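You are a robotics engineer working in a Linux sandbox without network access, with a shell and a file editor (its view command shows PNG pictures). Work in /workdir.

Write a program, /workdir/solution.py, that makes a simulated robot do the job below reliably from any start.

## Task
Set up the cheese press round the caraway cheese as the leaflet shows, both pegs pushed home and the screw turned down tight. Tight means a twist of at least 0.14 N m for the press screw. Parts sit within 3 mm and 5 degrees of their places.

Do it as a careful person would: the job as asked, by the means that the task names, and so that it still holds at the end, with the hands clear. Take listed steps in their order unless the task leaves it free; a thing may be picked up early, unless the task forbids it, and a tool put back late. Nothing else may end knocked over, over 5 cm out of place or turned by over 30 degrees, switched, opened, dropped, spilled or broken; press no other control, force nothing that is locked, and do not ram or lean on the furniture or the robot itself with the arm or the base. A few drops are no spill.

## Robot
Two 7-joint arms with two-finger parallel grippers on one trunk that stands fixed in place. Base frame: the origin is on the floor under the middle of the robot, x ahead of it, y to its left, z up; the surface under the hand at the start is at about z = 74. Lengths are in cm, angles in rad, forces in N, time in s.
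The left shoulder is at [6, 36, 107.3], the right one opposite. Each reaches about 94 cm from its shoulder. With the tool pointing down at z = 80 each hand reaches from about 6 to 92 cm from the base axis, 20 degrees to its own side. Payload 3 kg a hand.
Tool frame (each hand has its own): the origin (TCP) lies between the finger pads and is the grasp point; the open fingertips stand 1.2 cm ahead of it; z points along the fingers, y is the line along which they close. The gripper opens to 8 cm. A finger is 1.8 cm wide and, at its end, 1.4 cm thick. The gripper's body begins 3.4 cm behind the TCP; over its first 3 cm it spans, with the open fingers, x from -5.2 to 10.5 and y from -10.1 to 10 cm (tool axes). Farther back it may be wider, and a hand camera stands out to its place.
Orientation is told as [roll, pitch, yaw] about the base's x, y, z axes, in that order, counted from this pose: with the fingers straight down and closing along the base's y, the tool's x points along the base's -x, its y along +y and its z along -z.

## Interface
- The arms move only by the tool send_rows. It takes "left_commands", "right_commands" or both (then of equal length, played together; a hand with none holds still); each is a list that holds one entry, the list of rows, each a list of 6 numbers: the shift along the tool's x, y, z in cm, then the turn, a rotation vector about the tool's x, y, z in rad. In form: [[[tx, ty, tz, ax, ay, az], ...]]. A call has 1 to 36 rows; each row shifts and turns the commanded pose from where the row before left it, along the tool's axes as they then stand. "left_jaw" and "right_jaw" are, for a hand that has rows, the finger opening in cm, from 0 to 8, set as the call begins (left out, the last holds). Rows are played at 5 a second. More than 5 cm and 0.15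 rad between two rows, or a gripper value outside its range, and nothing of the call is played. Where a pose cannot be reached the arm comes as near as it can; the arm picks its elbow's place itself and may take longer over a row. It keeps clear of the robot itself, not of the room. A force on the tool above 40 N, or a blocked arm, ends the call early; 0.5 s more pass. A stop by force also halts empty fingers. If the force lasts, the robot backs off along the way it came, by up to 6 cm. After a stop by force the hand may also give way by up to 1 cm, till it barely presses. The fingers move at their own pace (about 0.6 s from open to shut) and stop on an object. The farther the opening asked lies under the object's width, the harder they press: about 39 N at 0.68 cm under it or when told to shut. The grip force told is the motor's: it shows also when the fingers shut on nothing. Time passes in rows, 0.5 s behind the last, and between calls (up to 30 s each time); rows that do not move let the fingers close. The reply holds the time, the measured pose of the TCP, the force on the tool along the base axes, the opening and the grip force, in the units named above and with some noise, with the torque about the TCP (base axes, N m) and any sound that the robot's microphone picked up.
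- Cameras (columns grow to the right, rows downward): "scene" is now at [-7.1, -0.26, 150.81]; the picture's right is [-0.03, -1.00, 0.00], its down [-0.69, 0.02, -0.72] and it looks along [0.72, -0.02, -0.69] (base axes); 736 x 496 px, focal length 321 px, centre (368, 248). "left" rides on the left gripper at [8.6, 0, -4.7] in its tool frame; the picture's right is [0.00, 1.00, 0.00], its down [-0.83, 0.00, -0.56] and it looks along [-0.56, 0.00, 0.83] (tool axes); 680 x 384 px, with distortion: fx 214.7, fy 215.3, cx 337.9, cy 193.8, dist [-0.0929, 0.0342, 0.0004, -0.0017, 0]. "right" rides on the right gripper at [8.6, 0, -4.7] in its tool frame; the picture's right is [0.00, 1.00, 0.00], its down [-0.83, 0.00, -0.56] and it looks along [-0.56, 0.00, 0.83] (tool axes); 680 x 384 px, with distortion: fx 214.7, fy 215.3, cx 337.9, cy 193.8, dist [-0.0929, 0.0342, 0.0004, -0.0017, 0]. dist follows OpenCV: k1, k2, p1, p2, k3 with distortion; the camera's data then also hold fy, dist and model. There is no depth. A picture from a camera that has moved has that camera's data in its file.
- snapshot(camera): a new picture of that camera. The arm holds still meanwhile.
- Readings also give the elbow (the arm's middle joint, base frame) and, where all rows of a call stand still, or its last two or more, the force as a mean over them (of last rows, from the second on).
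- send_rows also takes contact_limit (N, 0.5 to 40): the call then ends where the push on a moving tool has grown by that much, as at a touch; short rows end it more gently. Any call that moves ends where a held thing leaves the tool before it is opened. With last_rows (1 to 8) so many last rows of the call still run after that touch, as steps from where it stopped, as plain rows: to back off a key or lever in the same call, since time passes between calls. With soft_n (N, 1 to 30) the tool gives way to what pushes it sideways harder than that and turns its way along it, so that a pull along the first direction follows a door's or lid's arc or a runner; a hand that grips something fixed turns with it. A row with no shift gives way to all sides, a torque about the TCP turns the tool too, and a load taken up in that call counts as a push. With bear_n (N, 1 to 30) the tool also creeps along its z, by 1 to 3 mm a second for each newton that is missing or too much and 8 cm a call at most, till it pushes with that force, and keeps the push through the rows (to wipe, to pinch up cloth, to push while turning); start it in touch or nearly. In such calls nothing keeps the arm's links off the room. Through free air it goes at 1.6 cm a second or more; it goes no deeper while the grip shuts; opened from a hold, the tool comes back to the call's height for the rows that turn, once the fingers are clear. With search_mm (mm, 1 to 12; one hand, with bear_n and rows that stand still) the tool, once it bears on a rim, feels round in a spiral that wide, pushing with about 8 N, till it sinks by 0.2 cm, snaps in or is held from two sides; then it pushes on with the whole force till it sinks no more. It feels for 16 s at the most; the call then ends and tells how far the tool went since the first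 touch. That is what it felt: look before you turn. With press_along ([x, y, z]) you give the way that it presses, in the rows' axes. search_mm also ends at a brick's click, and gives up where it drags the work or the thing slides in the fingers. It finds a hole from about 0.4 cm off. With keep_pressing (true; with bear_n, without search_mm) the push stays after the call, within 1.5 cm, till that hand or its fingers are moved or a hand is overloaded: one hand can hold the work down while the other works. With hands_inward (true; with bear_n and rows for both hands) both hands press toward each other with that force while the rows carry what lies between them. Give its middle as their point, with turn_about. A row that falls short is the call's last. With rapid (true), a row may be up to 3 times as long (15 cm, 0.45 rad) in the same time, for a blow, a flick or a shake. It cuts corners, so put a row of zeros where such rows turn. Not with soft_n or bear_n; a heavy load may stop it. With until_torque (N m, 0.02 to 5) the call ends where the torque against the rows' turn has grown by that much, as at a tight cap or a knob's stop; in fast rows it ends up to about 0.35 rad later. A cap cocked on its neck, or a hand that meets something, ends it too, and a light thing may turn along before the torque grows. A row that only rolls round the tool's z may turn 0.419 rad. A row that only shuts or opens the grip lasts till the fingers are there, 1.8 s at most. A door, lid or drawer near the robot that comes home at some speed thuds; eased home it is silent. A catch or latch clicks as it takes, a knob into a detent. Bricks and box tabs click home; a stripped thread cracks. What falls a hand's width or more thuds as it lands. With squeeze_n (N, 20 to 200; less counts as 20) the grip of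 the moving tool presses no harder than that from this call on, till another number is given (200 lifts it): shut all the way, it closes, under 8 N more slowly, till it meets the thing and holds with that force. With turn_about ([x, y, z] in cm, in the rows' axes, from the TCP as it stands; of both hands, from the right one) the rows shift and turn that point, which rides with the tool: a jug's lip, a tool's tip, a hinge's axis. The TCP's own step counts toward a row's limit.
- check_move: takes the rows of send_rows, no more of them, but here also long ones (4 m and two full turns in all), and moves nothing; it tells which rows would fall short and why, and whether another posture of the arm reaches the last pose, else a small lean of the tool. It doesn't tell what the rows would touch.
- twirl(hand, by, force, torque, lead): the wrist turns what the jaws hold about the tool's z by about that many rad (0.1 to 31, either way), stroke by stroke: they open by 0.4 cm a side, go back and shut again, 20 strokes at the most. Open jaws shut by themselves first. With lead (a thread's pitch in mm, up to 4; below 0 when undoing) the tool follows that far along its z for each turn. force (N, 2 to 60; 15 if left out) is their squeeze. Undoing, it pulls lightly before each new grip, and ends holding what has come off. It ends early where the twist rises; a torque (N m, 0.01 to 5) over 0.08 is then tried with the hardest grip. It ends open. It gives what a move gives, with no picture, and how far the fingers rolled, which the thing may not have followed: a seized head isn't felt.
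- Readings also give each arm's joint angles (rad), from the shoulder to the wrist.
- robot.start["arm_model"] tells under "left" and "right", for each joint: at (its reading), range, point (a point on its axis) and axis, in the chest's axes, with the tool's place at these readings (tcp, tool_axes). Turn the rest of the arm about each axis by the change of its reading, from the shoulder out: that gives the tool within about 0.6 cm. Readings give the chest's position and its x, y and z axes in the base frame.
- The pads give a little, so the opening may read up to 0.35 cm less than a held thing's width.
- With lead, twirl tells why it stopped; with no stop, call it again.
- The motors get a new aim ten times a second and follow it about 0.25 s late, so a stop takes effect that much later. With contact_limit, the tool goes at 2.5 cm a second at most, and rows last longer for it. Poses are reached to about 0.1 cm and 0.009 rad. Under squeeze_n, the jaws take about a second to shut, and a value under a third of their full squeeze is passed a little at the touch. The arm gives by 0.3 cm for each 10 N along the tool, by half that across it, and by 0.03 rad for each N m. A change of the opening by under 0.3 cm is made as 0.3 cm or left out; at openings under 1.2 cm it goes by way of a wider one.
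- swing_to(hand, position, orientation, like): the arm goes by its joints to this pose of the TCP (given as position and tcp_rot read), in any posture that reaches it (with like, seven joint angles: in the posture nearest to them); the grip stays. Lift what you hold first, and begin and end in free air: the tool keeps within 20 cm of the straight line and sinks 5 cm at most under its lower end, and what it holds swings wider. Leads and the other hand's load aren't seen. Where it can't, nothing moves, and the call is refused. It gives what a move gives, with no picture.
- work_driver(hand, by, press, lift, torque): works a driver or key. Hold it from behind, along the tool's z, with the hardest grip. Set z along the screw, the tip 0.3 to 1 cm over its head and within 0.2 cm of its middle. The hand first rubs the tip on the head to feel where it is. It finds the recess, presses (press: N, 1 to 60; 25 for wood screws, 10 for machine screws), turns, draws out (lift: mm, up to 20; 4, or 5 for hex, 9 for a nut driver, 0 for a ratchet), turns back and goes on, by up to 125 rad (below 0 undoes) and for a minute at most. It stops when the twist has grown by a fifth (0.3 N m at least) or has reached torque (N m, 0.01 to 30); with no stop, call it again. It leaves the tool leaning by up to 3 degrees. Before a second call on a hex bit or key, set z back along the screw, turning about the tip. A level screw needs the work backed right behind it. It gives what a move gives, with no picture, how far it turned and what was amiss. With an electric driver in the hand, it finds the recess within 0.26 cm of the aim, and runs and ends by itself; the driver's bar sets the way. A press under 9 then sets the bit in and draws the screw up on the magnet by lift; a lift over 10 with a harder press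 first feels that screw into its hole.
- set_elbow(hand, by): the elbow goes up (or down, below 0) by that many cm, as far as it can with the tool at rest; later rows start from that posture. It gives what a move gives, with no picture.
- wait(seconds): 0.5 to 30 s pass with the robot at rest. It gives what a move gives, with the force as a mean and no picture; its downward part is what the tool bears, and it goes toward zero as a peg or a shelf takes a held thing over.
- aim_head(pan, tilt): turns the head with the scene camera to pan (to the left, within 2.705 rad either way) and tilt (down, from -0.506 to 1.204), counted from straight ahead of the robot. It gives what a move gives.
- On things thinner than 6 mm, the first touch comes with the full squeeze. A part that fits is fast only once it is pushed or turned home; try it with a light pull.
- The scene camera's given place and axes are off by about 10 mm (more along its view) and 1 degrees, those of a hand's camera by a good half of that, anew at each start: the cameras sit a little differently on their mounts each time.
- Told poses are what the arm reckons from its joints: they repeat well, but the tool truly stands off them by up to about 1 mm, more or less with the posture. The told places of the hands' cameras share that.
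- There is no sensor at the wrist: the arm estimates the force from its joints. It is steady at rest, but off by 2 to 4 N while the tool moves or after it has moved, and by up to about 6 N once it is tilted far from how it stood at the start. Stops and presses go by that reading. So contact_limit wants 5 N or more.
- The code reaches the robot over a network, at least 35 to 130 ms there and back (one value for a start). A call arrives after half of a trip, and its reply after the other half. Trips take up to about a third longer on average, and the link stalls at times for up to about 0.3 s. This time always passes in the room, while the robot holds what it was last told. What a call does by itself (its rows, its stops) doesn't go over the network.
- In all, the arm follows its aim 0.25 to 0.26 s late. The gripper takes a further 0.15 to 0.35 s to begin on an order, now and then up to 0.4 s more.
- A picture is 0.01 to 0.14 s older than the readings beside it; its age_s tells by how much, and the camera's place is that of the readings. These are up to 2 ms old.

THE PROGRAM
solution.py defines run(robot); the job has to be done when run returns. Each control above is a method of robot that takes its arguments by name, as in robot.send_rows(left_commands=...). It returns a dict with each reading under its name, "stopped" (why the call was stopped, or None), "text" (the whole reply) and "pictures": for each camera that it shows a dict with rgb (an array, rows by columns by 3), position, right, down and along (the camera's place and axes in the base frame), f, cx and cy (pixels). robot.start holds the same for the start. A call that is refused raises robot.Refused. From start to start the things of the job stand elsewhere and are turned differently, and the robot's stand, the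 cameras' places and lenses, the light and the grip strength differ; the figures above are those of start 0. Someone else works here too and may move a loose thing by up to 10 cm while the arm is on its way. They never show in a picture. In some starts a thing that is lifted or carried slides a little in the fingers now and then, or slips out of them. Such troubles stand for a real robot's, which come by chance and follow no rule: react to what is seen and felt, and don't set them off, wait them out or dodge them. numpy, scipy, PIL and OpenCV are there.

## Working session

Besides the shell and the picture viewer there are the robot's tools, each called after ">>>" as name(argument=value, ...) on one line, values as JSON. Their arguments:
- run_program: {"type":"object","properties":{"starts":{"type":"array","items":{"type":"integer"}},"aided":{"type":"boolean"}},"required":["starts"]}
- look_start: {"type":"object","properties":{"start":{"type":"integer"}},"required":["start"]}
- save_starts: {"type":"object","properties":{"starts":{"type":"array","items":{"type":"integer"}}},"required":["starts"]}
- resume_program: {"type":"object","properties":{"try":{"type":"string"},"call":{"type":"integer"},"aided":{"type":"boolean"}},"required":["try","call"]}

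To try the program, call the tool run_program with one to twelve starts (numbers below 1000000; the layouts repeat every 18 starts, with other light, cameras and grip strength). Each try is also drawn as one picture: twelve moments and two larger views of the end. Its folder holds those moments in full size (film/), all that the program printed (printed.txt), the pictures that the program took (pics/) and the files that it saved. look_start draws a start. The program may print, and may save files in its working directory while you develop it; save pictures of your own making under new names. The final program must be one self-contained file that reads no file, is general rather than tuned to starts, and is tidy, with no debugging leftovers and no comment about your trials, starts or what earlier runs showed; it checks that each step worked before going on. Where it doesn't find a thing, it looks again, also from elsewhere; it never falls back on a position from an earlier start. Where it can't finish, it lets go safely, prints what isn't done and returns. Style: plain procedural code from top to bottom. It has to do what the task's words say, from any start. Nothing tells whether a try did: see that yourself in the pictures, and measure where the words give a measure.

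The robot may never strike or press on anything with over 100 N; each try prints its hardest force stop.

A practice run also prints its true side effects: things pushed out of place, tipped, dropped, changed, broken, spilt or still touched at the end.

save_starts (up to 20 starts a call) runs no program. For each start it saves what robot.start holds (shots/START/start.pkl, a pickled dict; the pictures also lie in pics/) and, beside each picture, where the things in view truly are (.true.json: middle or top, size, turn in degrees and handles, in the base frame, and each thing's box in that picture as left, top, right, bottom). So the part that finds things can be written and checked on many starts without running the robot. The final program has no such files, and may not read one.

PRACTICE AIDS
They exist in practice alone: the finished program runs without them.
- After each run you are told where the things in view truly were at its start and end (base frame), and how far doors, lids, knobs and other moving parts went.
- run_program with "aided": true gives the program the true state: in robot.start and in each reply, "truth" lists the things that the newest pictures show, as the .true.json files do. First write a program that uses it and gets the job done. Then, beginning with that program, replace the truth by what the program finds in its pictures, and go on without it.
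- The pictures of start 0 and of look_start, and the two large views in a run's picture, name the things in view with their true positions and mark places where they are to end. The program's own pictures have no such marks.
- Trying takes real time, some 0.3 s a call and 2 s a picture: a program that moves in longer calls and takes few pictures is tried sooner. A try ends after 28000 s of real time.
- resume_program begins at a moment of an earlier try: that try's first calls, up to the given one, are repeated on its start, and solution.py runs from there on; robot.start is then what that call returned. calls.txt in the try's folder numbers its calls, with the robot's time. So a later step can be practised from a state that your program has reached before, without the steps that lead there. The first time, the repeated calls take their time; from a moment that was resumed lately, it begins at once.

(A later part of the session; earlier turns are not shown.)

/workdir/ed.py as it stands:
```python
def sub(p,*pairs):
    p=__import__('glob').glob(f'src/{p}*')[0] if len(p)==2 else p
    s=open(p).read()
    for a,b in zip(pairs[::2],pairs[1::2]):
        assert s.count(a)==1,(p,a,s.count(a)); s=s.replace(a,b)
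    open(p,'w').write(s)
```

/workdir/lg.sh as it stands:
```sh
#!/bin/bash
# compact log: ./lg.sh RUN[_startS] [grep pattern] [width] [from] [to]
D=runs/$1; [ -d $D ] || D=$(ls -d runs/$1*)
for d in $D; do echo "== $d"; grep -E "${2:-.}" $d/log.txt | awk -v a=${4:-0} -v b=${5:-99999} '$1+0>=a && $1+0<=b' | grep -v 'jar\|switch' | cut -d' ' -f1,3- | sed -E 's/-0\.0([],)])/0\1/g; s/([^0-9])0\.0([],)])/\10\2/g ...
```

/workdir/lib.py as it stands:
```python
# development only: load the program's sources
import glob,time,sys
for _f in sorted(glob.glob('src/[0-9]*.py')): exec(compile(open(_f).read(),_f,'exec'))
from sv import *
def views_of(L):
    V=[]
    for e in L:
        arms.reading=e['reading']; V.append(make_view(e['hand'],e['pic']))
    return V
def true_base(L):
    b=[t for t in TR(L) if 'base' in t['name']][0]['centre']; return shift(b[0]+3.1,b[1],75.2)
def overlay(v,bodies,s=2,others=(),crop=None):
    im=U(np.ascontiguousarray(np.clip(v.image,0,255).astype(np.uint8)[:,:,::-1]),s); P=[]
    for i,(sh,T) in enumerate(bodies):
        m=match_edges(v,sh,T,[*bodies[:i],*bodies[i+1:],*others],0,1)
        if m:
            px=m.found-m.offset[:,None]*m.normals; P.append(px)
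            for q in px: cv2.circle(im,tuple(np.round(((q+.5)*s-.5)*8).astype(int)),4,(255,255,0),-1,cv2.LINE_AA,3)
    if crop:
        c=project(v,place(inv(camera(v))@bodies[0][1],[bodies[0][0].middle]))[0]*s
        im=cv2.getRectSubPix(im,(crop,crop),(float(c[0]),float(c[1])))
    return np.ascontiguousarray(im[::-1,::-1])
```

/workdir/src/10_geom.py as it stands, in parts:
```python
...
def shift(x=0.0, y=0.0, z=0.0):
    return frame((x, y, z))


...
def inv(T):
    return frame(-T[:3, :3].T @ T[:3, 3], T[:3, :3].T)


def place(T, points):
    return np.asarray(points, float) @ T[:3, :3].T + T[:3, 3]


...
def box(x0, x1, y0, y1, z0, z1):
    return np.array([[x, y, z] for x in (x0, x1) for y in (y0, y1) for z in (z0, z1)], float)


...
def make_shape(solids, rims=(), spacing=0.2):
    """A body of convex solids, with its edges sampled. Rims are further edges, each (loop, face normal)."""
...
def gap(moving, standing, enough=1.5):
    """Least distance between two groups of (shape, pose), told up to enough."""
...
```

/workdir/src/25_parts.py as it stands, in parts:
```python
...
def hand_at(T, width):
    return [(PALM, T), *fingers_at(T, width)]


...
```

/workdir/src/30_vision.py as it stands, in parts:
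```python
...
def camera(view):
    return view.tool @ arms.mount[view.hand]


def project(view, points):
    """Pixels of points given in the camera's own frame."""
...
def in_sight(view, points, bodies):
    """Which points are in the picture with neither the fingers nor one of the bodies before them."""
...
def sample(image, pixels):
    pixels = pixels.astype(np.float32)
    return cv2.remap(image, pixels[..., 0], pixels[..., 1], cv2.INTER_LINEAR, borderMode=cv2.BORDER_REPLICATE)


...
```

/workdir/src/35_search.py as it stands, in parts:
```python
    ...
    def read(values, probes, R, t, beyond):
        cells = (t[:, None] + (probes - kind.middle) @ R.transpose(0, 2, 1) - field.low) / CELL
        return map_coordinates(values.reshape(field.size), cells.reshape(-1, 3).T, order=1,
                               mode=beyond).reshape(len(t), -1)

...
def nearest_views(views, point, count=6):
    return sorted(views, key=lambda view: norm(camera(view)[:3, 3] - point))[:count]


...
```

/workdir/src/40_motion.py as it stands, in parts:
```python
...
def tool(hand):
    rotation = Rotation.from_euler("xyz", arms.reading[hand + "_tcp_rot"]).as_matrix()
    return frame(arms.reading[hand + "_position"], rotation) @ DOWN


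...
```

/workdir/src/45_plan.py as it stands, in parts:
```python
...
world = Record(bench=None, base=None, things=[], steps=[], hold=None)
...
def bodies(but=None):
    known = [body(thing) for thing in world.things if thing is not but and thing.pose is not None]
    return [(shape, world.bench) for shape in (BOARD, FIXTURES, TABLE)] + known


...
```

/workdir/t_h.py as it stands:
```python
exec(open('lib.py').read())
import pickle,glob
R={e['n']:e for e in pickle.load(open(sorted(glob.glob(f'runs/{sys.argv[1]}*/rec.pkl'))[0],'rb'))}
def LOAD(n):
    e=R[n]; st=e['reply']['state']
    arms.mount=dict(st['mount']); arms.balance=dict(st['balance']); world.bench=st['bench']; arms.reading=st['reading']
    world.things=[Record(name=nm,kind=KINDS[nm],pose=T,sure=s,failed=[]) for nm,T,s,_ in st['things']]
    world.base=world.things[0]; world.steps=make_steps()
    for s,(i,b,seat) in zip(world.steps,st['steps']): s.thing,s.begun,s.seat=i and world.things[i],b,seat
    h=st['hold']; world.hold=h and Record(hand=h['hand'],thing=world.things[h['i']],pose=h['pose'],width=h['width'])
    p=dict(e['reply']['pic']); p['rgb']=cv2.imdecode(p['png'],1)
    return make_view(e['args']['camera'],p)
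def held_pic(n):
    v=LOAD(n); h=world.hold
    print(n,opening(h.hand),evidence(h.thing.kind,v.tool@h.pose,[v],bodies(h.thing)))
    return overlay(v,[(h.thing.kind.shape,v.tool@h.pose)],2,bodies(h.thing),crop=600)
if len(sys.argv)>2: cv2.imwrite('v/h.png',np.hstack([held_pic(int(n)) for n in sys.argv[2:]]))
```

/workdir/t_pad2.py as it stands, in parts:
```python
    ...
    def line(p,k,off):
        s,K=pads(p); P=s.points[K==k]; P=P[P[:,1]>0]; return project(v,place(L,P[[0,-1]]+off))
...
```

>>> run_program(starts=[14,25,3,8,10,11,13,15], aided=true)

```text
start 14: the program ran to its end; ended at 993 s after 518 calls; force stops 0; side effects: none; picture: runs/026_start14/film.png
truly, at the start (base frame, cm): whey cup middle [67.2, -38.0, 75.5], turned -105.0 degrees; drain board middle [56.4, 24.5, 76.6], turned -90.0 degrees; press post middle [73.0, -15.5, 81.7], turned -90.0 degrees; press post middle [73.0, -22.0, 81.7], turned -90.0 degrees; caraway cheese middle [65.0, -18.0, 76.9], turned -90.0 degrees; pressing board middle [73.5, 24.5, 76.6], turned -90.0 degrees; press crossbar middle [66.0, 24.5, 76.9], turned -90.0 degrees; press peg middle [55.5, -16.0, 76.8], turned -90.0 degrees; press peg middle [55.5, -23.0, 76.8], turned -90.0 degrees; press screw middle [65.2, -28.0, 76.5], turned -107.0 degrees; cheese press base middle [61.9, 1.0, 78.2], turned -90.0 degrees; dark work board middle [64.0, 1.0, 75.9], turned -90.0 degrees; cheese press leaflet middle [90.9, -17.1, 87.3], turned -89.0 degrees
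truly, at the end (base frame, cm): whey cup middle [58.4, 1.0, 78.3], turned 179.0 degrees; drain board middle [64.0, 1.0, 81.0], turned -90.0 degrees; press post middle [65.1, 9.0, 84.3], turned -90.0 degrees; press post middle [65.0, -7.0, 84.3], turned -91.0 degrees; caraway cheese middle [65.0, 0.9, 83.3], turned -90.0 degrees; pressing board middle [65.1, 1.0, 85.6], turned -90.0 degrees; press crossbar middle [65.1, 1.0, 87.9], turned -91.0 degrees; press peg middle [64.6, 9.0, 89.2], turned -91.0 degrees; press peg middle [64.5, -7.0, 89.2], turned -93.0 degrees; press screw middle [65.1, 1.0, 88.8], turned -31.0 degrees
truly, parts that move: hall light switch turns from 0 (shut) to 14 (open) degrees: 14 at the start, 14 to 14 on the way, 14 at the end; work kitchen light switch turns from 0 (shut) to 14 (open) degrees: 14 at the start, 14 to 14 on the way, 14 at the end
drain board: the fingers met something on their way to the drain board
screw: the fingers met something on their way to the screw
screw: the fingers met something on their way to the screw
screw: the fingers met something on their way to the screw
screw: the fingers met something on their way to the screw
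The press is set up and tight.

start 25: the program ran to its end; ended at 853 s after 464 calls; force stops 0; side effects: none; picture: runs/026_start25/film.png
truly, at the start (base frame, cm): whey cup middle [65.0, -13.0, 76.7], turned -90.0 degrees; drain board middle [56.4, 39.5, 76.6], turned -90.0 degrees; press post middle [73.0, -0.5, 81.7], turned -90.0 degrees; press post middle [73.0, -7.0, 81.7], turned -90.0 degrees; caraway cheese middle [65.0, -3.0, 76.9], turned -90.0 degrees; pressing board middle [73.5, 39.5, 76.6], turned -90.0 degrees; press crossbar middle [66.0, 39.5, 76.9], turned -90.0 degrees; press peg middle [55.5, -1.0, 76.8], turned -90.0 degrees; press peg middle [55.5, -8.0, 76.8], turned -90.0 degrees; press screw middle [72.1, -21.4, 75.3], turned -4.0 degrees; cheese press base middle [61.9, 16.0, 78.2], turned -90.0 degrees; dark work board middle [64.0, 16.0, 75.9], turned -90.0 degrees
truly, at the end (base frame, cm): whey cup middle [58.5, 15.9, 78.3], turned -119.0 degrees; drain board middle [64.1, 16.0, 81.0], turned -90.0 degrees; press post middle [65.1, 23.9, 84.3], turned -91.0 degrees; press post middle [65.0, 7.9, 84.3], turned -90.0 degrees; caraway cheese middle [65.0, 15.9, 83.3], turned -91.0 degrees; pressing board middle [65.1, 15.8, 85.6], turned -90.0 degrees; press crossbar middle [65.1, 15.8, 87.9], turned -91.0 degrees; press peg middle [64.5, 23.9, 89.2], turned -92.0 degrees; press peg middle [64.5, 7.9, 89.2], turned -89.0 degrees; press screw middle [65.1, 15.8, 88.8], turned 89.0 degrees; cheese press base middle [62.0, 15.9, 78.2], turned -90.0 degrees; dark work board middle [64.0, 16.0, 75.9], turned -90.0 degrees
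truly, parts that move: work kitchen light switch turns from 0 (shut) to 14 (open) degrees: 14 at the start, 14 to 14 on the way, 14 at the end; hall light switch turns from 0 (shut) to 14 (open) degrees: 14 at the start, 14 to 14 on the way, 14 at the end
cheese: the cheese is not where it was
The press is set up and tight.

start 3: the program ran to its end; ended at 750 s after 419 calls; force stops 0; side effects: none; picture: runs/026_start3/film.png
truly, at the start (base frame, cm): whey cup middle [65.0, -18.0, 76.7], turned -90.0 degrees; drain board middle [56.4, 34.5, 76.6], turned -90.0 degrees; press post middle [73.0, -5.5, 81.7], turned -90.0 degrees; press post middle [73.0, -12.0, 81.7], turned -90.0 degrees; caraway cheese middle [65.0, -8.0, 76.9], turned -90.0 degrees; pressing board middle [73.5, 34.5, 76.6], turned -90.0 degrees; press crossbar middle [66.0, 34.5, 76.9], turned -90.0 degrees; press peg middle [55.5, -6.0, 76.8], turned -90.0 degrees; press peg middle [55.5, -13.0, 76.8], turned -90.0 degrees; press screw middle [75.0, -24.5, 76.4], turned -3.0 degrees; cheese press base middle [61.9, 11.0, 78.2], turned -90.0 degrees; dark work board middle [64.0, 11.0, 75.9], turned -90.0 degrees
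truly, at the end (base frame, cm): whey cup middle [58.5, 11.0, 78.3], turned -129.0 degrees; drain board middle [64.1, 11.0, 81.0], turned -90.0 degrees; press post middle [65.2, 18.9, 84.3], turned -90.0 degrees; press post middle [65.1, 2.9, 84.3], turned -90.0 degrees; caraway cheese middle [65.2, 10.9, 83.3], turned -90.0 degrees; pressing board middle [65.3, 11.0, 85.6], turned -90.0 degrees; press crossbar middle [65.2, 11.0, 87.9], turned -90.0 degrees; press peg middle [64.6, 18.9, 89.2], turned -90.0 degrees; press peg middle [64.5, 2.9, 89.2], turned -90.0 degrees; press screw middle [65.2, 11.0, 88.8], turned 89.0 degrees; cheese press base middle [62.0, 11.0, 78.2], turned -90.0 degrees
truly, parts that move: work kitchen light switch turns from 0 (shut) to 14 (open) degrees: 14 at the start, 14 to 14 on the way, 14 at the end; hall light switch turns from 0 (shut) to 14 (open) degrees: 14 at the start, 14 to 14 on the way, 14 at the end
Not done: pressing board not in place.

start 8: the program ran to its end; ended at 839 s after 452 calls; force stops 0; side effects: none; picture: runs/026_start8/film.png
truly, at the start (base frame, cm): whey cup middle [74.1, -33.8, 75.5], turned -73.0 degrees; drain board middle [61.4, 29.5, 76.6], turned -90.0 degrees; press post middle [78.0, -10.5, 81.7], turned -90.0 degrees; press post middle [78.0, -17.0, 81.7], turned -90.0 degrees; caraway cheese middle [70.0, -13.0, 76.9], turned -90.0 degrees; pressing board middle [78.5, 29.5, 76.6], turned -90.0 degrees; press crossbar middle [71.0, 29.5, 76.9], turned -90.0 degrees; press peg middle [60.5, -11.0, 76.8], turned -90.0 degrees; press peg middle [60.5, -18.0, 76.8], turned -90.0 degrees; press screw middle [78.0, -24.0, 77.8], turned 0.0 degrees; cheese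 press base middle [66.9, 6.0, 78.2], turned -90.0 degrees; dark work board middle [69.0, 6.0, 75.9], turned -90.0 degrees
truly, at the end (base frame, cm): whey cup middle [63.4, 6.1, 78.3], turned -178.0 degrees; drain board middle [69.0, 6.0, 81.0], turned -90.0 degrees; press post middle [70.2, 13.9, 84.3], turned -90.0 degrees; press post middle [70.1, -2.1, 84.3], turned -90.0 degrees; caraway cheese middle [70.1, 5.9, 83.3], turned -90.0 degrees; pressing board middle [70.2, 6.0, 85.6], turned -91.0 degrees; press crossbar middle [70.1, 5.8, 87.9], turned -90.0 degrees; press peg middle [69.7, 13.9, 89.2], turned -93.0 degrees; press peg middle [69.6, -2.2, 89.2], turned -92.0 degrees; press screw middle [70.1, 5.8, 88.8], turned 90.0 degrees
cheese: the right hand was stopped: stopped in row 6 (right hand): the held thing left the tool; the commanded pose is now the measured one
cheese: the cheese is not where it was
The press is set up and tight.

start 10: the program ran to its end; ended at 1199 s after 546 calls; force stops 0; side effects: none; picture: runs/026_start10/film.png
truly, at the start (base frame, cm): whey cup middle [82.9, -36.4, 75.5], turned 54.0 degrees; drain board middle [66.4, 24.5, 76.6], turned -90.0 degrees; press post middle [83.0, -15.5, 81.7], turned -90.0 degrees; press post middle [83.0, -22.0, 81.7], turned -90.0 degrees; caraway cheese middle [75.0, -18.0, 76.9], turned -90.0 degrees; pressing board middle [83.5, 24.5, 76.6], turned -90.0 degrees; press crossbar middle [76.0, 24.5, 76.9], turned -90.0 degrees; press peg middle [65.5, -16.0, 76.8], turned -90.0 degrees; press peg middle [65.5, -23.0, 76.8], turned -90.0 degrees; press screw middle [74.4, -37.0, 75.3], turned 38.0 degrees; cheese press base middle [71.9, 1.0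, 78.2], turned -90.0 degrees; dark work board middle [74.0, 1.0, 75.9], turned -90.0 degrees
truly, at the end (base frame, cm): whey cup middle [68.5, 1.1, 78.3], turned -16.0 degrees; drain board middle [74.1, 1.0, 81.0], turned -90.0 degrees; press post middle [75.2, 8.9, 84.3], turned -91.0 degrees; press post middle [75.0, -7.1, 84.3], turned -91.0 degrees; caraway cheese middle [75.2, 0.9, 83.3], turned -90.0 degrees; pressing board middle [75.2, 0.9, 85.6], turned 90.0 degrees; press crossbar middle [75.1, 1.0, 87.9], turned -91.0 degrees; press peg middle [74.7, 9.0, 89.2], turned -90.0 degrees; press peg middle [74.6, -7.0, 89.2], turned -90.0 degrees; press screw middle [75.1, 1.0, 88.8], turned 89.0 degrees
The press is set up and tight.

start 11: the program ran to its end; ended at 818 s after 434 calls; force stops 0; side effects: none; picture: runs/026_start11/film.png
truly, at the start (base frame, cm): whey cup middle [65.0, -18.0, 76.7], turned -90.0 degrees; drain board middle [56.4, 34.5, 76.6], turned -90.0 degrees; press post middle [73.0, -5.5, 81.7], turned -90.0 degrees; press post middle [73.0, -12.0, 81.7], turned -90.0 degrees; caraway cheese middle [65.0, -8.0, 76.9], turned -90.0 degrees; pressing board middle [73.5, 34.5, 76.6], turned -90.0 degrees; press crossbar middle [66.0, 34.5, 76.9], turned -90.0 degrees; press peg middle [55.5, -6.0, 76.8], turned -90.0 degrees; press peg middle [55.5, -13.0, 76.8], turned -90.0 degrees; press screw middle [70.7, -28.0, 75.3], turned 95.0 degrees; cheese press base middle [61.9, 11.0, 78.2], turned -90.0 degrees; dark work board middle [64.0, 11.0, 75.9], turned -90.0 degrees
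truly, at the end (base frame, cm): whey cup middle [58.4, 11.0, 78.3], turned -119.0 degrees; drain board middle [64.0, 11.0, 81.0], turned -90.0 degrees; press post middle [65.2, 18.9, 84.3], turned -90.0 degrees; press post middle [65.0, 2.9, 84.3], turned -90.0 degrees; caraway cheese middle [65.1, 10.9, 83.3], turned -90.0 degrees; pressing board middle [65.1, 10.9, 85.6], turned -91.0 degrees; press crossbar middle [65.1, 10.8, 87.9], turned -91.0 degrees; press peg middle [64.7, 18.8, 89.2], turned -89.0 degrees; press peg middle [64.5, 2.8, 89.2], turned -90.0 degrees; press screw middle [65.1, 10.8, 88.8], turned 92.0 degrees; cheese press base middle [62.0, 11.0, 78.2], turned -90.0 degrees
truly, parts that move: work kitchen light switch turns from 0 (shut) to 14 (open) degrees: 14 at the start, 14 to 14 on the way, 14 at the end; hall light switch turns from 0 (shut) to 14 (open) degrees: 14 at the start, 14 to 14 on the way, 14 at the end
The press is set up and tight.

start 13: the program ran to its end; ended at 855 s after 474 calls; force stops 0; side effects: none; picture: runs/026_start13/film.png
truly, at the start (base frame, cm): whey cup middle [70.0, -18.0, 76.7], turned -90.0 degrees; drain board middle [61.4, 34.5, 76.6], turned -90.0 degrees; press post middle [78.0, -5.5, 81.7], turned -90.0 degrees; press post middle [78.0, -12.0, 81.7], turned -90.0 degrees; caraway cheese middle [70.0, -8.0, 76.9], turned -90.0 degrees; pressing board middle [78.5, 34.5, 76.6], turned -90.0 degrees; press crossbar middle [71.0, 34.5, 76.9], turned -90.0 degrees; press peg middle [60.5, -6.0, 76.8], turned -90.0 degrees; press peg middle [60.5, -13.0, 76.8], turned -90.0 degrees; press screw middle [75.5, -26.0, 75.3], turned -64.0 degrees; cheese press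 base middle [66.9, 11.0, 78.2], turned -90.0 degrees; dark work board middle [69.0, 11.0, 75.9], turned -90.0 degrees
truly, at the end (base frame, cm): whey cup middle [63.4, 11.0, 78.3], turned -171.0 degrees; drain board middle [69.1, 10.9, 81.0], turned -90.0 degrees; press post middle [70.2, 18.8, 84.3], turned -90.0 degrees; press post middle [70.0, 2.9, 84.3], turned -90.0 degrees; caraway cheese middle [70.1, 10.8, 83.3], turned -89.0 degrees; pressing board middle [70.2, 10.9, 85.6], turned -91.0 degrees; press crossbar middle [70.1, 10.8, 87.9], turned -91.0 degrees; press peg middle [69.8, 18.8, 89.2], turned -88.0 degrees; press peg middle [69.4, 2.8, 89.2], turned -90.0 degrees; press screw middle [70.1, 10.8, 88.8], turned 89.0 degrees
truly, parts that move: work kitchen light switch turns from 0 (shut) to 14 (open) degrees: 14 at the start, 14 to 14 on the way, 14 at the end; hall light switch turns from 0 (shut) to 14 (open) degrees: 14 at the start, 14 to 14 on the way, 14 at the end
The press is set up and tight.

start 15: the program ran to its end; ended at 956 s after 489 calls; force stops 0; side effects: none; picture: runs/026_start15/film.png
truly, at the start (base frame, cm): whey cup middle [75.0, -23.0, 76.7], turned -90.0 degrees; drain board middle [66.4, 29.5, 76.6], turned -90.0 degrees; press post middle [83.0, -10.5, 81.7], turned -90.0 degrees; press post middle [83.0, -17.0, 81.7], turned -90.0 degrees; caraway cheese middle [75.0, -13.0, 76.9], turned -90.0 degrees; pressing board middle [83.5, 29.5, 76.6], turned -90.0 degrees; press crossbar middle [76.0, 29.5, 76.9], turned -90.0 degrees; press peg middle [65.5, -11.0, 76.8], turned -90.0 degrees; press peg middle [65.5, -18.0, 76.8], turned -90.0 degrees; press screw middle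 [81.0, -31.7, 75.3], turned -65.0 degrees; cheese press base middle [71.9, 6.0, 78.2], turned -90.0 degrees; dark work board middle [74.0, 6.0, 75.9], turned -90.0 degrees
truly, at the end (base frame, cm): whey cup middle [68.5, 6.0, 78.3], turned -111.0 degrees; drain board middle [74.0, 6.0, 81.0], turned -90.0 degrees; press post middle [75.2, 13.9, 84.3], turned -90.0 degrees; press post middle [75.0, -2.1, 84.3], turned -90.0 degrees; caraway cheese middle [75.1, 6.0, 83.3], turned -90.0 degrees; pressing board middle [75.2, 6.0, 85.6], turned -91.0 degrees; press crossbar middle [75.1, 5.9, 87.9], turned -91.0 degrees; press peg middle [74.6, 13.9, 89.2], turned -90.0 degrees; press peg middle [74.6, -2.1, 89.2], turned -91.0 degrees; press screw middle [75.1, 5.9, 88.8], turned 90.0 degrees
truly, parts that move: work kitchen light switch turns from 0 (shut) to 14 (open) degrees: 14 at the start, 14 to 14 on the way, 14 at the end; hall light switch turns from 0 (shut) to 14 (open) degrees: 14 at the start, 14 to 14 on the way, 14 at the end
The press is set up and tight.
```

```bash
cd /workdir && cat > t_time.py <<'E'
# true offsets (mm) of the press's parts from their nominal places, whenever they change
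import sys,pickle,numpy as np
G={'base':(-3.1,0),'post+':(0,8),'post-':(0,-8),'cheese':(0,0),'pressing':(0,0),'crossbar':(0,0),'peg+':(-.5,8),'peg-':(-.5,-8)}
for rn in sys.argv[1:]:
    R=pickle.load(open(f'runs/{rn}/rec.pkl','rb')); L=[l.split() for l in open(f'runs/{rn}/log.txt')]
    ev={int(l[0]):' '.join(l[2:4])[:12] for l in L if len(l)>3 and l[2] in('PLAN','wind','leave')}
    B=None; cur={}; last=''; print('==',rn,list(G)); tag=''
    for e in R:
        tag=ev.get(e['n'],tag)
        for t in (e['reply'].get('truth') or []) if e['control']=='snapshot' else []:
            c=np.array(t['centre'])
            if B is None:
                if 'base' in t['name']: B=c+[3.1,0,0]
                continue
            for k,g in G.items():
                if k.strip('+-') in t['name'] and ('base' in t['name'])==(k=='base') and 'leaf' not in t['name'] and np.abs(c[:2]-B[:2]-g).max()<.8 and (k=='base' or c[2]>80):
                    cur[k]=','.join(str(int(round(10*v))) for v in c[:2]-B[:2]-g)
        s=' '.join(f"{cur.get(k,'-'):>5}" for k in G)
        if s!=last and 'crossbar' in cur and (e['n']==len(R) or R[min(e['n'],len(R)-1)]['control']!='snapshot'):
            if last[:5]!=s[:5] or tag!=ltag or 1 and tag.startswith(('wind','leave')): print(e['n'],s,tag)
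            last=s; ltag=tag
E
python t_time.py 026_start13 026_start3 026_start11 026_start25 2>&1 | cut -c1-90 | head -70
```

```text
== 026_start13 ['base', 'post+', 'post-', 'cheese', 'pressing', 'crossbar', 'peg+', 'peg-'
216   0,0   0,0   1,1  0,-1   1,1   1,1     -     - PLAN crossba
254   0,0   0,0   1,1  0,-1   1,1   1,1   2,0     - PLAN peg
333   0,0   0,0   1,1  0,-1   1,1   0,0   1,0   1,1 PLAN screw
420   0,0  1,-1  1,-1  0,-1   2,0  1,-1  2,-1  1,-2 wind left
468  1,-1  2,-2  0,-1  1,-2  2,-1  1,-2  3,-2 -1,-2 leave -0.047
== 026_start3 ['base', 'post+', 'post-', 'cheese', 'pressing', 'crossbar', 'peg+', 'peg-']
168   0,0   1,0   0,0   0,0  -1,1   1,0     -     - PLAN crossba
198   0,0   0,0   0,0   0,0  -1,1   1,0     -     - PLAN peg
280   0,0   1,1   1,0   1,0   1,1   1,0   1,1   0,0 PLAN screw
368   1,0  2,-1  1,-1  1,-1   2,0  2,-1  1,-2  0,-1 wind left
413   1,0  2,-1  1,-1  2,-1   3,0   2,0  1,-1  0,-1 leave -0.017
== 026_start11 ['base', 'post+', 'post-', 'cheese', 'pressing', 'crossbar', 'peg+', 'peg-'
171   0,0   0,0  -1,0   0,0   0,0  -1,0     -     - PLAN crossba
202   0,0   0,0   0,0   0,0   0,0   0,0     -     - PLAN peg
283   0,0  0,-1  -1,0   0,0   0,0  0,-1  0,-1  -3,0 PLAN screw
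371   0,0  1,-1  0,-1  1,-1   0,0  0,-1  0,-1 -2,-1 wind left
384   0,0  1,-1  0,-1  1,-1   0,0  1,-1  0,-2  0,-2 PLAN peg
428   1,0  2,-1  0,-1  1,-1  1,-1  1,-2  2,-2  0,-2 leave 0.008
== 026_start25 ['base', 'post+', 'post-', 'cheese', 'pressing', 'crossbar', 'peg+', 'peg-'
204   0,0   1,0  1,-1   0,0  1,-1  1,-1     -     - PLAN crossba
237   0,0   0,0  0,-1   0,0  1,-1  0,-1     -     - PLAN peg
317   0,0   0,0  0,-1   0,0  1,-1 -1,-1  -1,0  0,-1 PLAN screw
406   0,0  1,-1  0,-1   0,0  0,-1  0,-2  1,-1 -1,-1 wind left
458  1,-1  1,-1  0,-1  0,-1  1,-2  1,-2  0,-1  0,-1 leave -0.162
```

```bash
cd /workdir && cat > t_bear.py <<'E'
import sys,pickle,numpy as np
for rn in sys.argv[1:]:
    R=pickle.load(open(f'runs/{rn}/rec.pkl','rb')); B=[np.array(t['centre'])+[3.1,0,0] for e in R if e['control']=='snapshot' for t in e['reply']['truth'] if 'base' in t['name']][0]
    print('==',rn,B); k=0
    for i,e in enumerate(R):
        for h in ('left','right'):
            rows=e['args'].get(h+'_commands',[[]])[0]
            if len(rows)==3 and rows[0][2]>.1 and rows[0]==rows[2] and not rows[0][0]:
                k+=1; P=lambda j:np.round(np.array(R[j]['reply'][h+'_position'])-B*[1,1,0],2).tolist()
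                F=lambda j:np.round(R[j]['reply'][h+'_force']).astype(int).tolist()
                j=i+1
                while h+'_jaw' not in R[j]['args']: j+=1
                if k%4==1 or rows[0][2]>.3: print(e['n'],h[0],P(i-1),P(i),F(i),P(j-1-(rows[0][2]>.3)),F(j-1-(rows[0][2]>.3)),P(j))
E
python t_bear.py 026_start13 026_start3 026_start10 026_start25 | sed 's/0\././g'
```

```text
== 026_start13 [7.  11.  78.2]
343 l [-.05, -.04, 92.01] [.01, -.05, 91.98] [-3, 3, 9] [.02, -.03, 91.92] [-1, 2, 5] [.01, -.03, 91.93]
367 l [.04, -.05, 91.65] [.08, -.06, 91.65] [-3, 3, 7] [.09, -.12, 91.57] [0, 0, 6] [.06, -.11, 91.57]
391 l [-.02, -.03, 91.27] [.01, -.04, 91.27] [-4, 3, 9] [.12, -.17, 91.18] [0, 2, 6] [.11, -.14, 91.18]
415 l [.03, -.01, 9.91] [.06, -.02, 9.9] [-2, 0, 10] [.06, -.02, 9.88] [-1, 3, 8] [.05, -.05, 9.89]
430 l [.08, -.15, 9.75] [.11, -.16, 9.74] [-4, 4, 18] [.2, -.22, 9.68] [-3, 2, 18] [.1, -.24, 9.7]
== 026_start3 [65.  11.  78.2]
291 l [.2, -.07, 91.98] [.25, -.08, 91.98] [-2, -1, 7] [.26, -.09, 91.9] [-2, 0, 6] [.25, -.09, 91.91]
315 l [.3, -.04, 91.76] [.33, -.04, 91.77] [-4, 0, 11] [.27, -.05, 91.69] [-3, 0, 8] [.25, -.02, 91.7]
339 l [.24, -.08, 91.31] [.24, -.09, 91.3] [-2, 1, 7] [.25, -.12, 91.21] [-1, 1, 7] [.22, -.14, 91.2]
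363 l [.24, -.05, 9.99] [.29, -.07, 9.98] [-3, 0, 8] [.25, -.08, 9.96] [-2, 1, 9] [.24, -.09, 9.97]
377 l [.22, -.15, 9.75] [.35, -.16, 9.76] [-6, 1, 17] [.37, -.17, 9.72] [-4, 0, 15] [.34, -.14, 9.72]
== 026_start10 [75.   1.  78.2]
333 l [.14, -.01, 92.0] [.16, -.02, 92.0] [-1, 2, 10] [.14, .04, 91.94] [-1, 2, 6] [.13, .04, 91.94]
357 l [.04, .04, 91.74] [.06, .03, 91.73] [-2, 3, 6] [.14, -.06, 91.61] [0, 1, 6] [.13, -.1, 91.6]
381 l [.11, -.05, 91.28] [.13, -.06, 91.27] [-2, 2, 7] [.18, -.07, 91.21] [0, 1, 6] [.18, -.05, 91.21]
405 l [.13, -.02, 9.82] [.17, -.03, 9.81] [-1, 1, 7] [.17, -.04, 9.8] [-2, 4, 7] [.15, -.04, 9.79]
499 l [.23, .06, 9.81] [.29, .04, 9.8] [-3, 4, 15] [.3, -.04, 9.75] [0, 0, 14] [.25, .02, 9.79]
== 026_start25 [65.  16.  78.2]
329 l [-.05, -.01, 92.17] [-.05, -.01, 92.16] [-1, 2, 8] [-.02, -.13, 92.11] [0, -1, 6] [-.04, -.14, 92.12]
353 l [-.11, -.11, 91.81] [-.07, -.12, 91.81] [-1, 2, 10] [-.03, -.16, 91.66] [-1, 1, 8] [-.05, -.15, 91.66]
377 l [-.19, -.08, 91.29] [-.14, -.09, 91.29] [-2, 2, 9] [-.1, -.2, 91.22] [2, -1, 6] [-.11, -.23, 91.22]
401 l [-.21, -.07, 9.88] [-.17, -.08, 9.87] [-1, 1, 9] [-.1, -.06, 9.86] [0, 2, 8] [-.11, -.06, 9.87]
415 l [-.09, -.13, 9.76] [.0, -.15, 9.71] [-4, 3, 17] [.08, -.18, 9.58] [-1, 0, 13] [-.04, -.15, 9.7]
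```

```bash
cd /workdir && ./lg.sh 026_start14 'RECOVER|PLAN (dra|scr)|stopped|confirm|found|screw|drain' 175 56 400 | grep -v 'inspect' | awk '$1<100 || $1>255' | head -60; ./lg.sh 026_start8 'RECOVER|cheese|stopped|text' 150 | head -24; ./lg.sh 026 'inspect cup.*dra' 400 | sed -E 's/cup.*che/che/; s/cro.*//'
```

```text
== runs/026_start14
56 PLAN drain board [('left',1.0,5.78,0)]
59 confirm [.95,1.0] [.01,-.05,.02,0,-.01,0]
60 stop row 14 (left hand)
60 RECOVER the fingers met something on their way to the drain board
73 found drain board [-8.56,23.51,1.41] [-.01,0,1.0]
73 PLAN drain board [('left',1.1,5.78,0)]
75 confirm [.96,1.0] [.03,-.03,-.01,0,0,0]
79 truth drain board [-8.51,23.51,5.54] (-90.0,0)
83 truth drain board [-1.01,.01,7.34] (-90.0,0)
84 stop row 8 (left hand)
89 truth drain board [-1.01,.01,5.84] (-89.0,0)
99 confirm [.75,1.0] [0,.07,.05,0,0,0]
282 PLAN screw [('left',6.4,5.0,50)]
285 confirm [.82,1.0] [0,.05,-.01,-.01,.02,0]
286 stop row 12 (left hand)
286 RECOVER the fingers met something on their way to the screw
297 found screw [.24,-28.99,1.32] [-.93,.28,-.23]
297 PLAN screw [('left',6.5,5.0,50)]
300 confirm [.76,1.0] [.02,.07,.06,-.02,0,0]
301 stop row 11 (left hand)
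301 RECOVER the fingers met something on their way to the screw
312 found screw [.18,-29.01,1.39] [-.93,.27,-.23]
312 PLAN screw [('left',7.3,5.0,50)]
315 confirm [.77,1.0] [-.03,.02,-.01,-.02,-.01,0]
316 stop row 10 (left hand)
316 RECOVER the fingers met something on their way to the screw
349 PLAN screw [('left',7.3,5.0,50)]
352 confirm [.79,1.0] [.04,.02,-.02,-.02,.02,0]
353 stop row 11 (left hand)
353 RECOVER the fingers met something on their way to the screw
365 found screw [.23,-29.03,1.27] [-.93,.27,-.24]
365 PLAN screw [('left',8.6,5.0,60)]
368 confirm [.79,1.0] [-.07,.05,.03,-.01,0,0]
372 truth press screw [.19,-28.99,5.34] (-106.0,103)
377 truth press screw [.19,.11,16.84] (-29.0,1)
378 stop row 10 (left hand)
382 truth press screw [.09,.01,14.84] (-29.0,0)
== runs/026_start8
48 stop row 6 (right hand)
68 stop row 8 (left hand)
116 PLAN cheese [('right',3.7,5.0,10)]
122 stop row 6 (right hand): the held thing left the tool; the commanded pose is now the
122 RECOVER the right hand was stop row 6 (right hand): the held thing left the tool; the commanded pose is now the measured one
126 stop row 16 (right hand)
130 truth caraway cheese [.08,-17.83,1.7] (-91.0,0)
158 found cheese [.05,-17.52,1.85] [-.01,.01,1.0]
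158 PLAN cheese [('right',.6,5.0,0),('left',3.1,4.4,20)]
160 RECOVER the cheese is not where it was
169 found cheese [.06,-17.8,1.8] [-.01,0,1.0]
169 PLAN cheese [('right',3.7,5.0,10)]
176 truth caraway cheese [-.02,-17.83,5.7] (-91.0,0)
180 truth caraway cheese [-.02,-.03,9.2] (-90.0,3)
185 truth caraway cheese [-.02,-.03,8.1] (-90.0,0)
204 stop row 27 (left hand)
== runs/026_start10
543 inspect che[.08,.07,.0] pre[.08,.22,.03] 
== runs/026_start11
432 inspect che[.06,.05,.01] pre[.09,-.03,.04] 
== runs/026_start13
472 inspect che[.07,.07,.01] pre[.08,.17,.01] 
== runs/026_start14
516 inspect che[.07,.04,.01] pre[.07,-.06,.04] 
== runs/026_start15
486 inspect che[.04,.09,.01] pre[.1,.01,.04] 
== runs/026_start25
462 inspect che[.0,.04,.01] pre[.08,-.0,.02] 
== runs/026_start3
417 inspect che[.06,.07,.0] pre[.38,.45,.04] 
== runs/026_start8
449 inspect che[.06,.08,.01] pre[.1,-.01,.04] 
```

```bash
cd /workdir && cat > t_call.py <<'E'
import sys,pickle,numpy as np
R={e['n']:e for e in pickle.load(open(f'runs/{sys.argv[1]}/rec.pkl','rb'))}
for n in map(int,sys.argv[2:]):
    e=R[n]; r=e['reply']; a=e['args']; h='left' if 'left_commands' in a or a.get('hand')=='left' or a.get('camera')=='left' else 'right'
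    q=R[max(k for k in R if k<n and h+'_force' in R[k]['reply'])]['reply']
    print(n,e['control'],h,len(a.get(h+'_commands',[[]])[0]),{k:v for k,v in a.items() if 'commands' not in k},r.get(h+'_position'),'F',q[h+'_force'],'->',r.get(h+'_force'),'w',r.get(h+'_width'),'J',np.round(r.get(h+'_joint angles',[]),1).tolist(),(r.get('stopped') or '')[16:150])
E
python t_call.py 026_start14 60 78 286 301 316 353 369; python t_call.py 026_start8 121 122 123 124 125 126 127 128
```

```text
60 send_rows left 14 {'contact_limit': 6.0} [57.41, 26.98, 78.08] F [-1.1, -0.2, 1.2] -> [0.2, -1.1, 2.3] w 7.39 J [0.5, 0.5, -0.3, 2.3, 0.3, 0.4, -1.6] 4 (left hand): the force on the tool changed by as much as was asked; the commanded pose now lies on the row's line, as far along as t
78 send_rows left 6 {} [57.57, 22.02, 81.45] F [1.4, 0.8, 2.3] -> [2.5, -0.8, -1.0] w 5.74 J [0.7, 0.4, -0.4, 2.3, 0.4, 0.5, -1.6] 
286 send_rows left 13 {'contact_limit': 6.0} [62.34, -27.18, 78.17] F [0.5, -0.6, -1.0] -> [2.0, -1.5, 0.8] w 6.6 J [0.9, 1.2, -0.1, 1.0, -1.4, 0.4, -1.4] 2 (left hand): the force on the tool changed by as much as was asked; the commanded pose now lies on the row's line, as far along as t
301 send_rows left 13 {'contact_limit': 6.0} [62.2, -27.11, 78.23] F [0.5, -0.2, 1.6] -> [1.0, -2.4, 0.6] w 6.6 J [0.8, 1.2, 0.0, 1.1, -1.5, 0.4, -1.3] 1 (left hand): the force on the tool changed by as much as was asked; the commanded pose now lies on the row's line, as far along as t
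316 send_rows left 12 {'contact_limit': 6.0} [62.06, -27.0, 78.26] F [0.2, -0.6, -0.1] -> [1.5, 0.8, -1.0] w 6.6 J [0.8, 1.2, 0.1, 1.1, -1.5, 0.4, -1.3] 0 (left hand): the force on the tool changed by as much as was asked; the commanded pose now lies on the row's line, as far along as t
353 send_rows left 12 {'contact_limit': 6.0} [62.34, -27.12, 78.11] F [-0.1, 0.1, -0.4] -> [1.0, -0.9, 2.2] w 6.6 J [0.9, 1.2, -0.1, 1.1, -1.3, 0.4, -1.4] 1 (left hand): the force on the tool changed by as much as was asked; the commanded pose now lies on the row's line, as far along as t
369 send_rows left 14 {'contact_limit': 6.0} [63.65, -27.54, 76.98] F [-0.2, -0.7, -0.4] -> [-0.4, -0.5, 1.6] w 6.6 J [0.8, 1.3, -0.0, 0.9, -1.0, 0.5, -1.7] 
121 send_rows right 2 {'squeeze_n': 20, 'right_jaw': 0.0} [69.95, -12.8, 78.4] F [-0.3, -0.2, -0.1] -> [0.4, 0.1, 0.6] w 4.64 J [0.2, 0.8, 0.2, 1.6, -0.4, 0.9, -0.9] 
122 send_rows right 6 {} [70.04, -12.86, 82.42] F [0.4, 0.1, 0.6] -> [0.5, -1.7, 0.2] w 4.25 J [0.2, 0.8, 0.2, 1.6, -0.4, 0.9, -0.9]  (right hand): the held thing left the tool; the commanded pose is now the measured one
123 send_rows right 2 {} [70.01, -12.87, 85.24] F [0.5, -1.7, 0.2] -> [-0.4, -1.1, 1.1] w 1.57 J [0.2, 0.7, 0.2, 1.6, -0.4, 1.0, -1.0] 
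124 send_rows right 9 {} [46.02, -1.89, 85.2] F [-0.4, -1.1, 1.1] -> [1.3, -0.5, -0.8] w 0.0 J [0.4, 0.4, 0.3, 2.2, -0.2, 0.8, -0.1] 
125 send_rows right 12 {'contact_limit': 10} [46.12, -1.79, 79.23] F [1.3, -0.5, -0.8] -> [-0.2, -0.9, 0.8] w 0.0 J [0.4, 0.5, 0.3, 2.2, -0.3, 0.7, -0.1] 
126 send_rows right 18 {'contact_limit': 6.0} [46.06, -1.78, 75.39] F [-0.2, -0.9, 0.8] -> [-0.7, -1.1, -0.3] w 0.0 J [0.5, 0.6, 0.2, 2.1, -0.4, 0.6, -0.1] 6 (right hand): the force on the tool changed by as much as was asked; the commanded pose now lies on the row's line, as far along as 
127 send_rows right 2 {'right_jaw': 6.34} [46.05, -1.77, 75.41] F [-0.7, -1.1, -0.3] -> [0.1, -1.9, 0.3] w 6.34 J [0.5, 0.6, 0.2, 2.1, -0.4, 0.6, -0.1] 
128 send_rows right 13 {'contact_limit': 10} [46.64, -0.9, 81.29] F [0.1, -1.9, 0.3] -> [0.7, -2.3, -1.0] w 6.34 J [0.4, 0.5, 0.3, 2.1, -0.3, 0.7, -0.1] 
```

```bash
cd /workdir && export OMP_NUM_THREADS=1 OPENBLAS_NUM_THREADS=1 && cat > t_fix.py <<'E'
import sys
sys.argv=['','026_start14']; exec(open('t_h.py').read())
S=[n for n in R if R[n]['control']=='snapshot' and 316<n<350]
B=[box(-12.2,-6.6,y-.9,y+.9,0,1.7) for y in (-17,-24)]+[box(-13,12.5,y-.6,y+.6,0,.8) for y in (19.5,27.5)]
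ims=[]
for n,tg,c in ((0,(-9.5,-20,1),330),(1,(-9.5,-20,1),330),(0,(0,23,0),520)):
    V=[LOAD(k) for k in S]; P=place(world.bench,tg); V=[v for v in V if in_sight(v,P[None],[])[0]]; v=nearest_views(V,P)[n]
    s=3 if c<400 else 2; im=U(np.ascontiguousarray(np.clip(v.image*1.8,0,255).astype(np.uint8)[:,:,::-1]),s)
    for b in B:
        q=(project(v,place(inv(camera(v))@world.bench,b))+.5)*s-.5
        for i in range(8):
            for j in range(i):
                if i^j in (1,2,4): cv2.line(im,tuple(q[i].astype(int)),tuple(q[j].astype(int)),(255,255,0),1)
    q=project(v,place(inv(camera(v)),P[None]))[0]*s
    ims.append(cv2.getRectSubPix(im,(520,520),(float(q[0]),float(q[1])))[::-1,::-1])
cv2.imwrite('v/h.png',np.hstack(ims))
E
python t_fix.py
```

```text
(no output)
```

View /workdir/v/h.png

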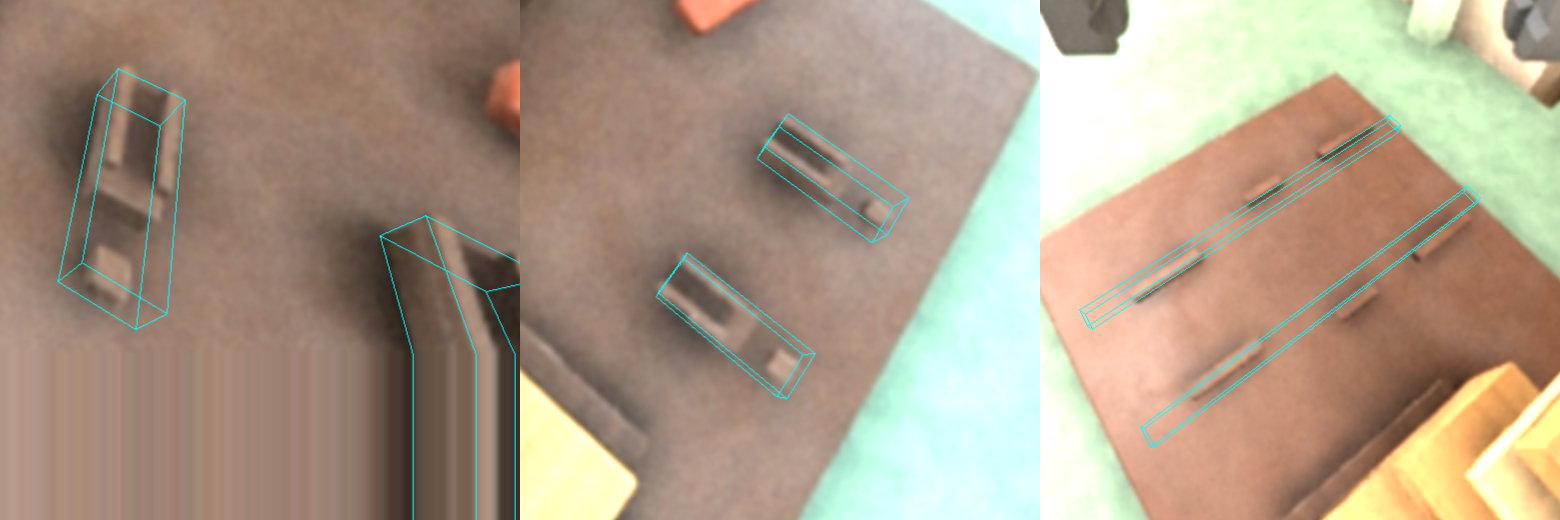

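```bash
cd /workdir && export OMP_NUM_THREADS=1 OPENBLAS_NUM_THREADS=1 && cat > t_fix.py <<'E'
import sys
sys.argv=['','026_start14']; exec(open('t_h.py').read())
S=[n for n in R if R[n]['control']=='snapshot' and 316<n<350]
ims=[]
for tg,z,n in (((0,23),.8,0),((0,23),.8,2),((-7,-20),1.7,1)):
    V=[LOAD(k) for k in S]; P=place(world.bench,(*tg,z)); V=[v for v in V if in_sight(v,P[None],[])[0]]; v=nearest_views(V,P)[n]
    k=20 if z<1 else 40; h=280/k
    g=np.mgrid[tg[0]+h:tg[0]-h:-1/k,tg[1]+h:tg[1]-h:-1/k]; pts=np.c_[g.reshape(2,-1).T,np.full(g[0].size,z)]
    im=sample(np.clip(v.image*1.7,0,255),project(v,place(inv(camera(v))@world.bench,pts)).reshape(*g.shape[1:],2)).astype(np.uint8)[:,:,::-1].copy()
    for a in range(-40,40,2):
        r=int((tg[0]+h-a)*k); c=int((tg[1]+h-a)*k)
        cv2.line(im,(0,r),(8,r),(255,255,0)); cv2.putText(im,str(a),(10,r+4),0,.4,(255,255,0)); cv2.line(im,(c,0),(c,8),(255,255,0)); cv2.putText(im,str(a),(c-8,20),0,.4,(255,255,0))
    ims.append(im[:560,:560])
cv2.imwrite('v/h.png',np.hstack(ims))
E
python t_fix.py
```

```text
(no output)
```

View /workdir/v/h.png

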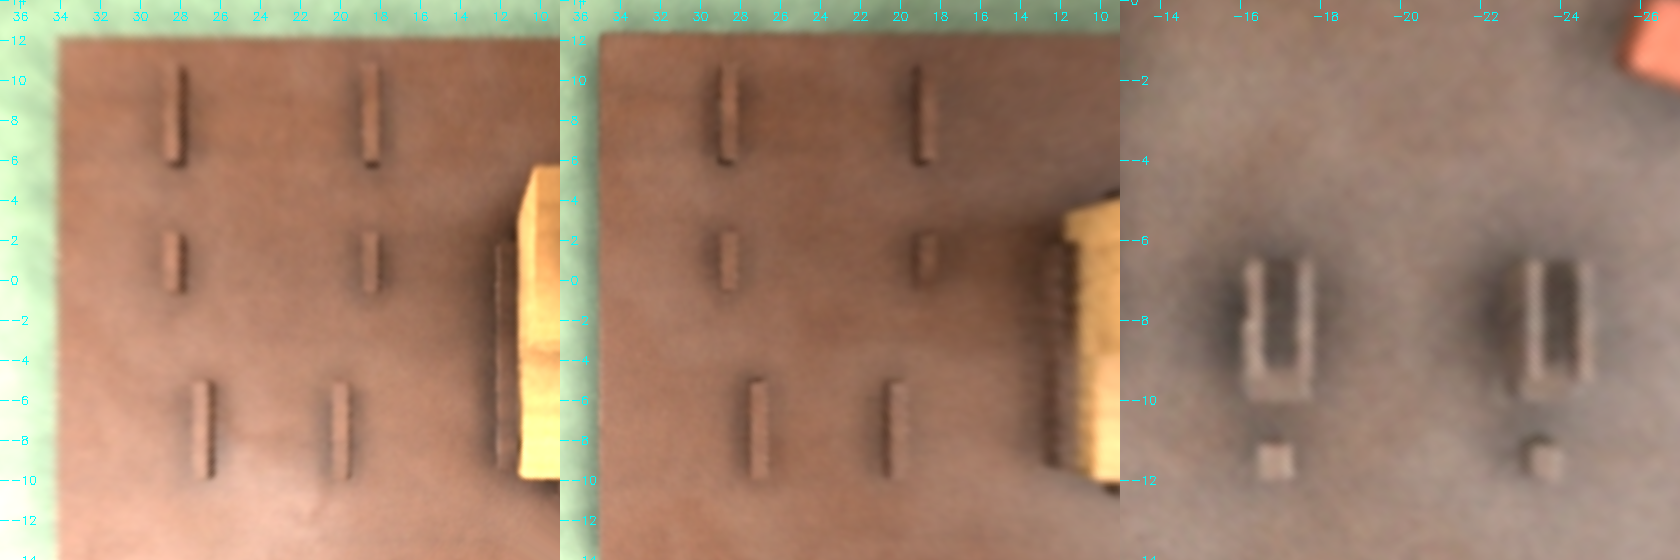

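```bash
cd /workdir && export OMP_NUM_THREADS=1 OPENBLAS_NUM_THREADS=1 && python - <<'E'
from ed import sub
sub('20','''# The work board, its rack and battens, and the table, in the frame of the base that is held on it.''','''# The work board, its rack, battens and cradles, and the table, in the frame of the base that is held on it.''',
'''FIXTURES = make_shape([box(6, 10, -32.5, -14, 0, 2.6), box(-10.8, 4.6, -12, 12, 0, 0.7)], spacing=0.5)''',
'''CRADLE = [box(-9.4, -6.5, -0.85, -0.5, 0, 1.7), box(-9.4, -6.5, 0.5, 0.85, 0, 1.7), box(-12.2, -11.4, -0.45, 0.45, 0, 0.9)]
FIXTURES = make_shape([box(6, 10, -32.5, -14, 0, 2.6), box(-10.8, 4.6, -12, 12, 0, 0.7),
                       *(piece + y * Y for piece in CRADLE for y in (-17, -24))], spacing=0.5)''')
E
cat > t_g.py <<'E'
import sys
sys.argv=['','026_start14']; exec(open('t_h.py').read())
for n in (285,300,315,352,368):
    v=LOAD(n); T=v.tool@shift(z=6); th=world.steps[-1].thing
    print(n,T[:3,3].round(1),T[:3,0].round(2),[round(gap(hand_at(T,6.6),[b]),2) for b in bodies(th)[:3]], round(gap(hand_at(T,6.6),bodies(th)[3:]),2))
E
python t_g.py
```

```text
285 [ 63.4 -27.3  77.2] [ 0.59 -0.19  0.79] [np.float64(0.53), np.float64(-0.3), 1.5] 1.5
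300 [ 63.5 -27.4  77. ] [ 0.57 -0.17  0.8 ] [np.float64(0.37), np.float64(-0.44), 1.5] 1.5
315 [ 63.9 -27.5  76.8] [ 0.57 -0.16  0.81] [np.float64(0.11), np.float64(-0.54), np.float64(1.31)] 1.5
352 [ 63.7 -27.4  76.7] [ 0.59 -0.2   0.79] [np.float64(-0.02), np.float64(-0.54), np.float64(1.18)] 1.5
368 [ 63.7 -27.5  77.2] [ 0.69 -0.21  0.69] [np.float64(0.37), np.float64(0.33), 1.5] 1.5
```

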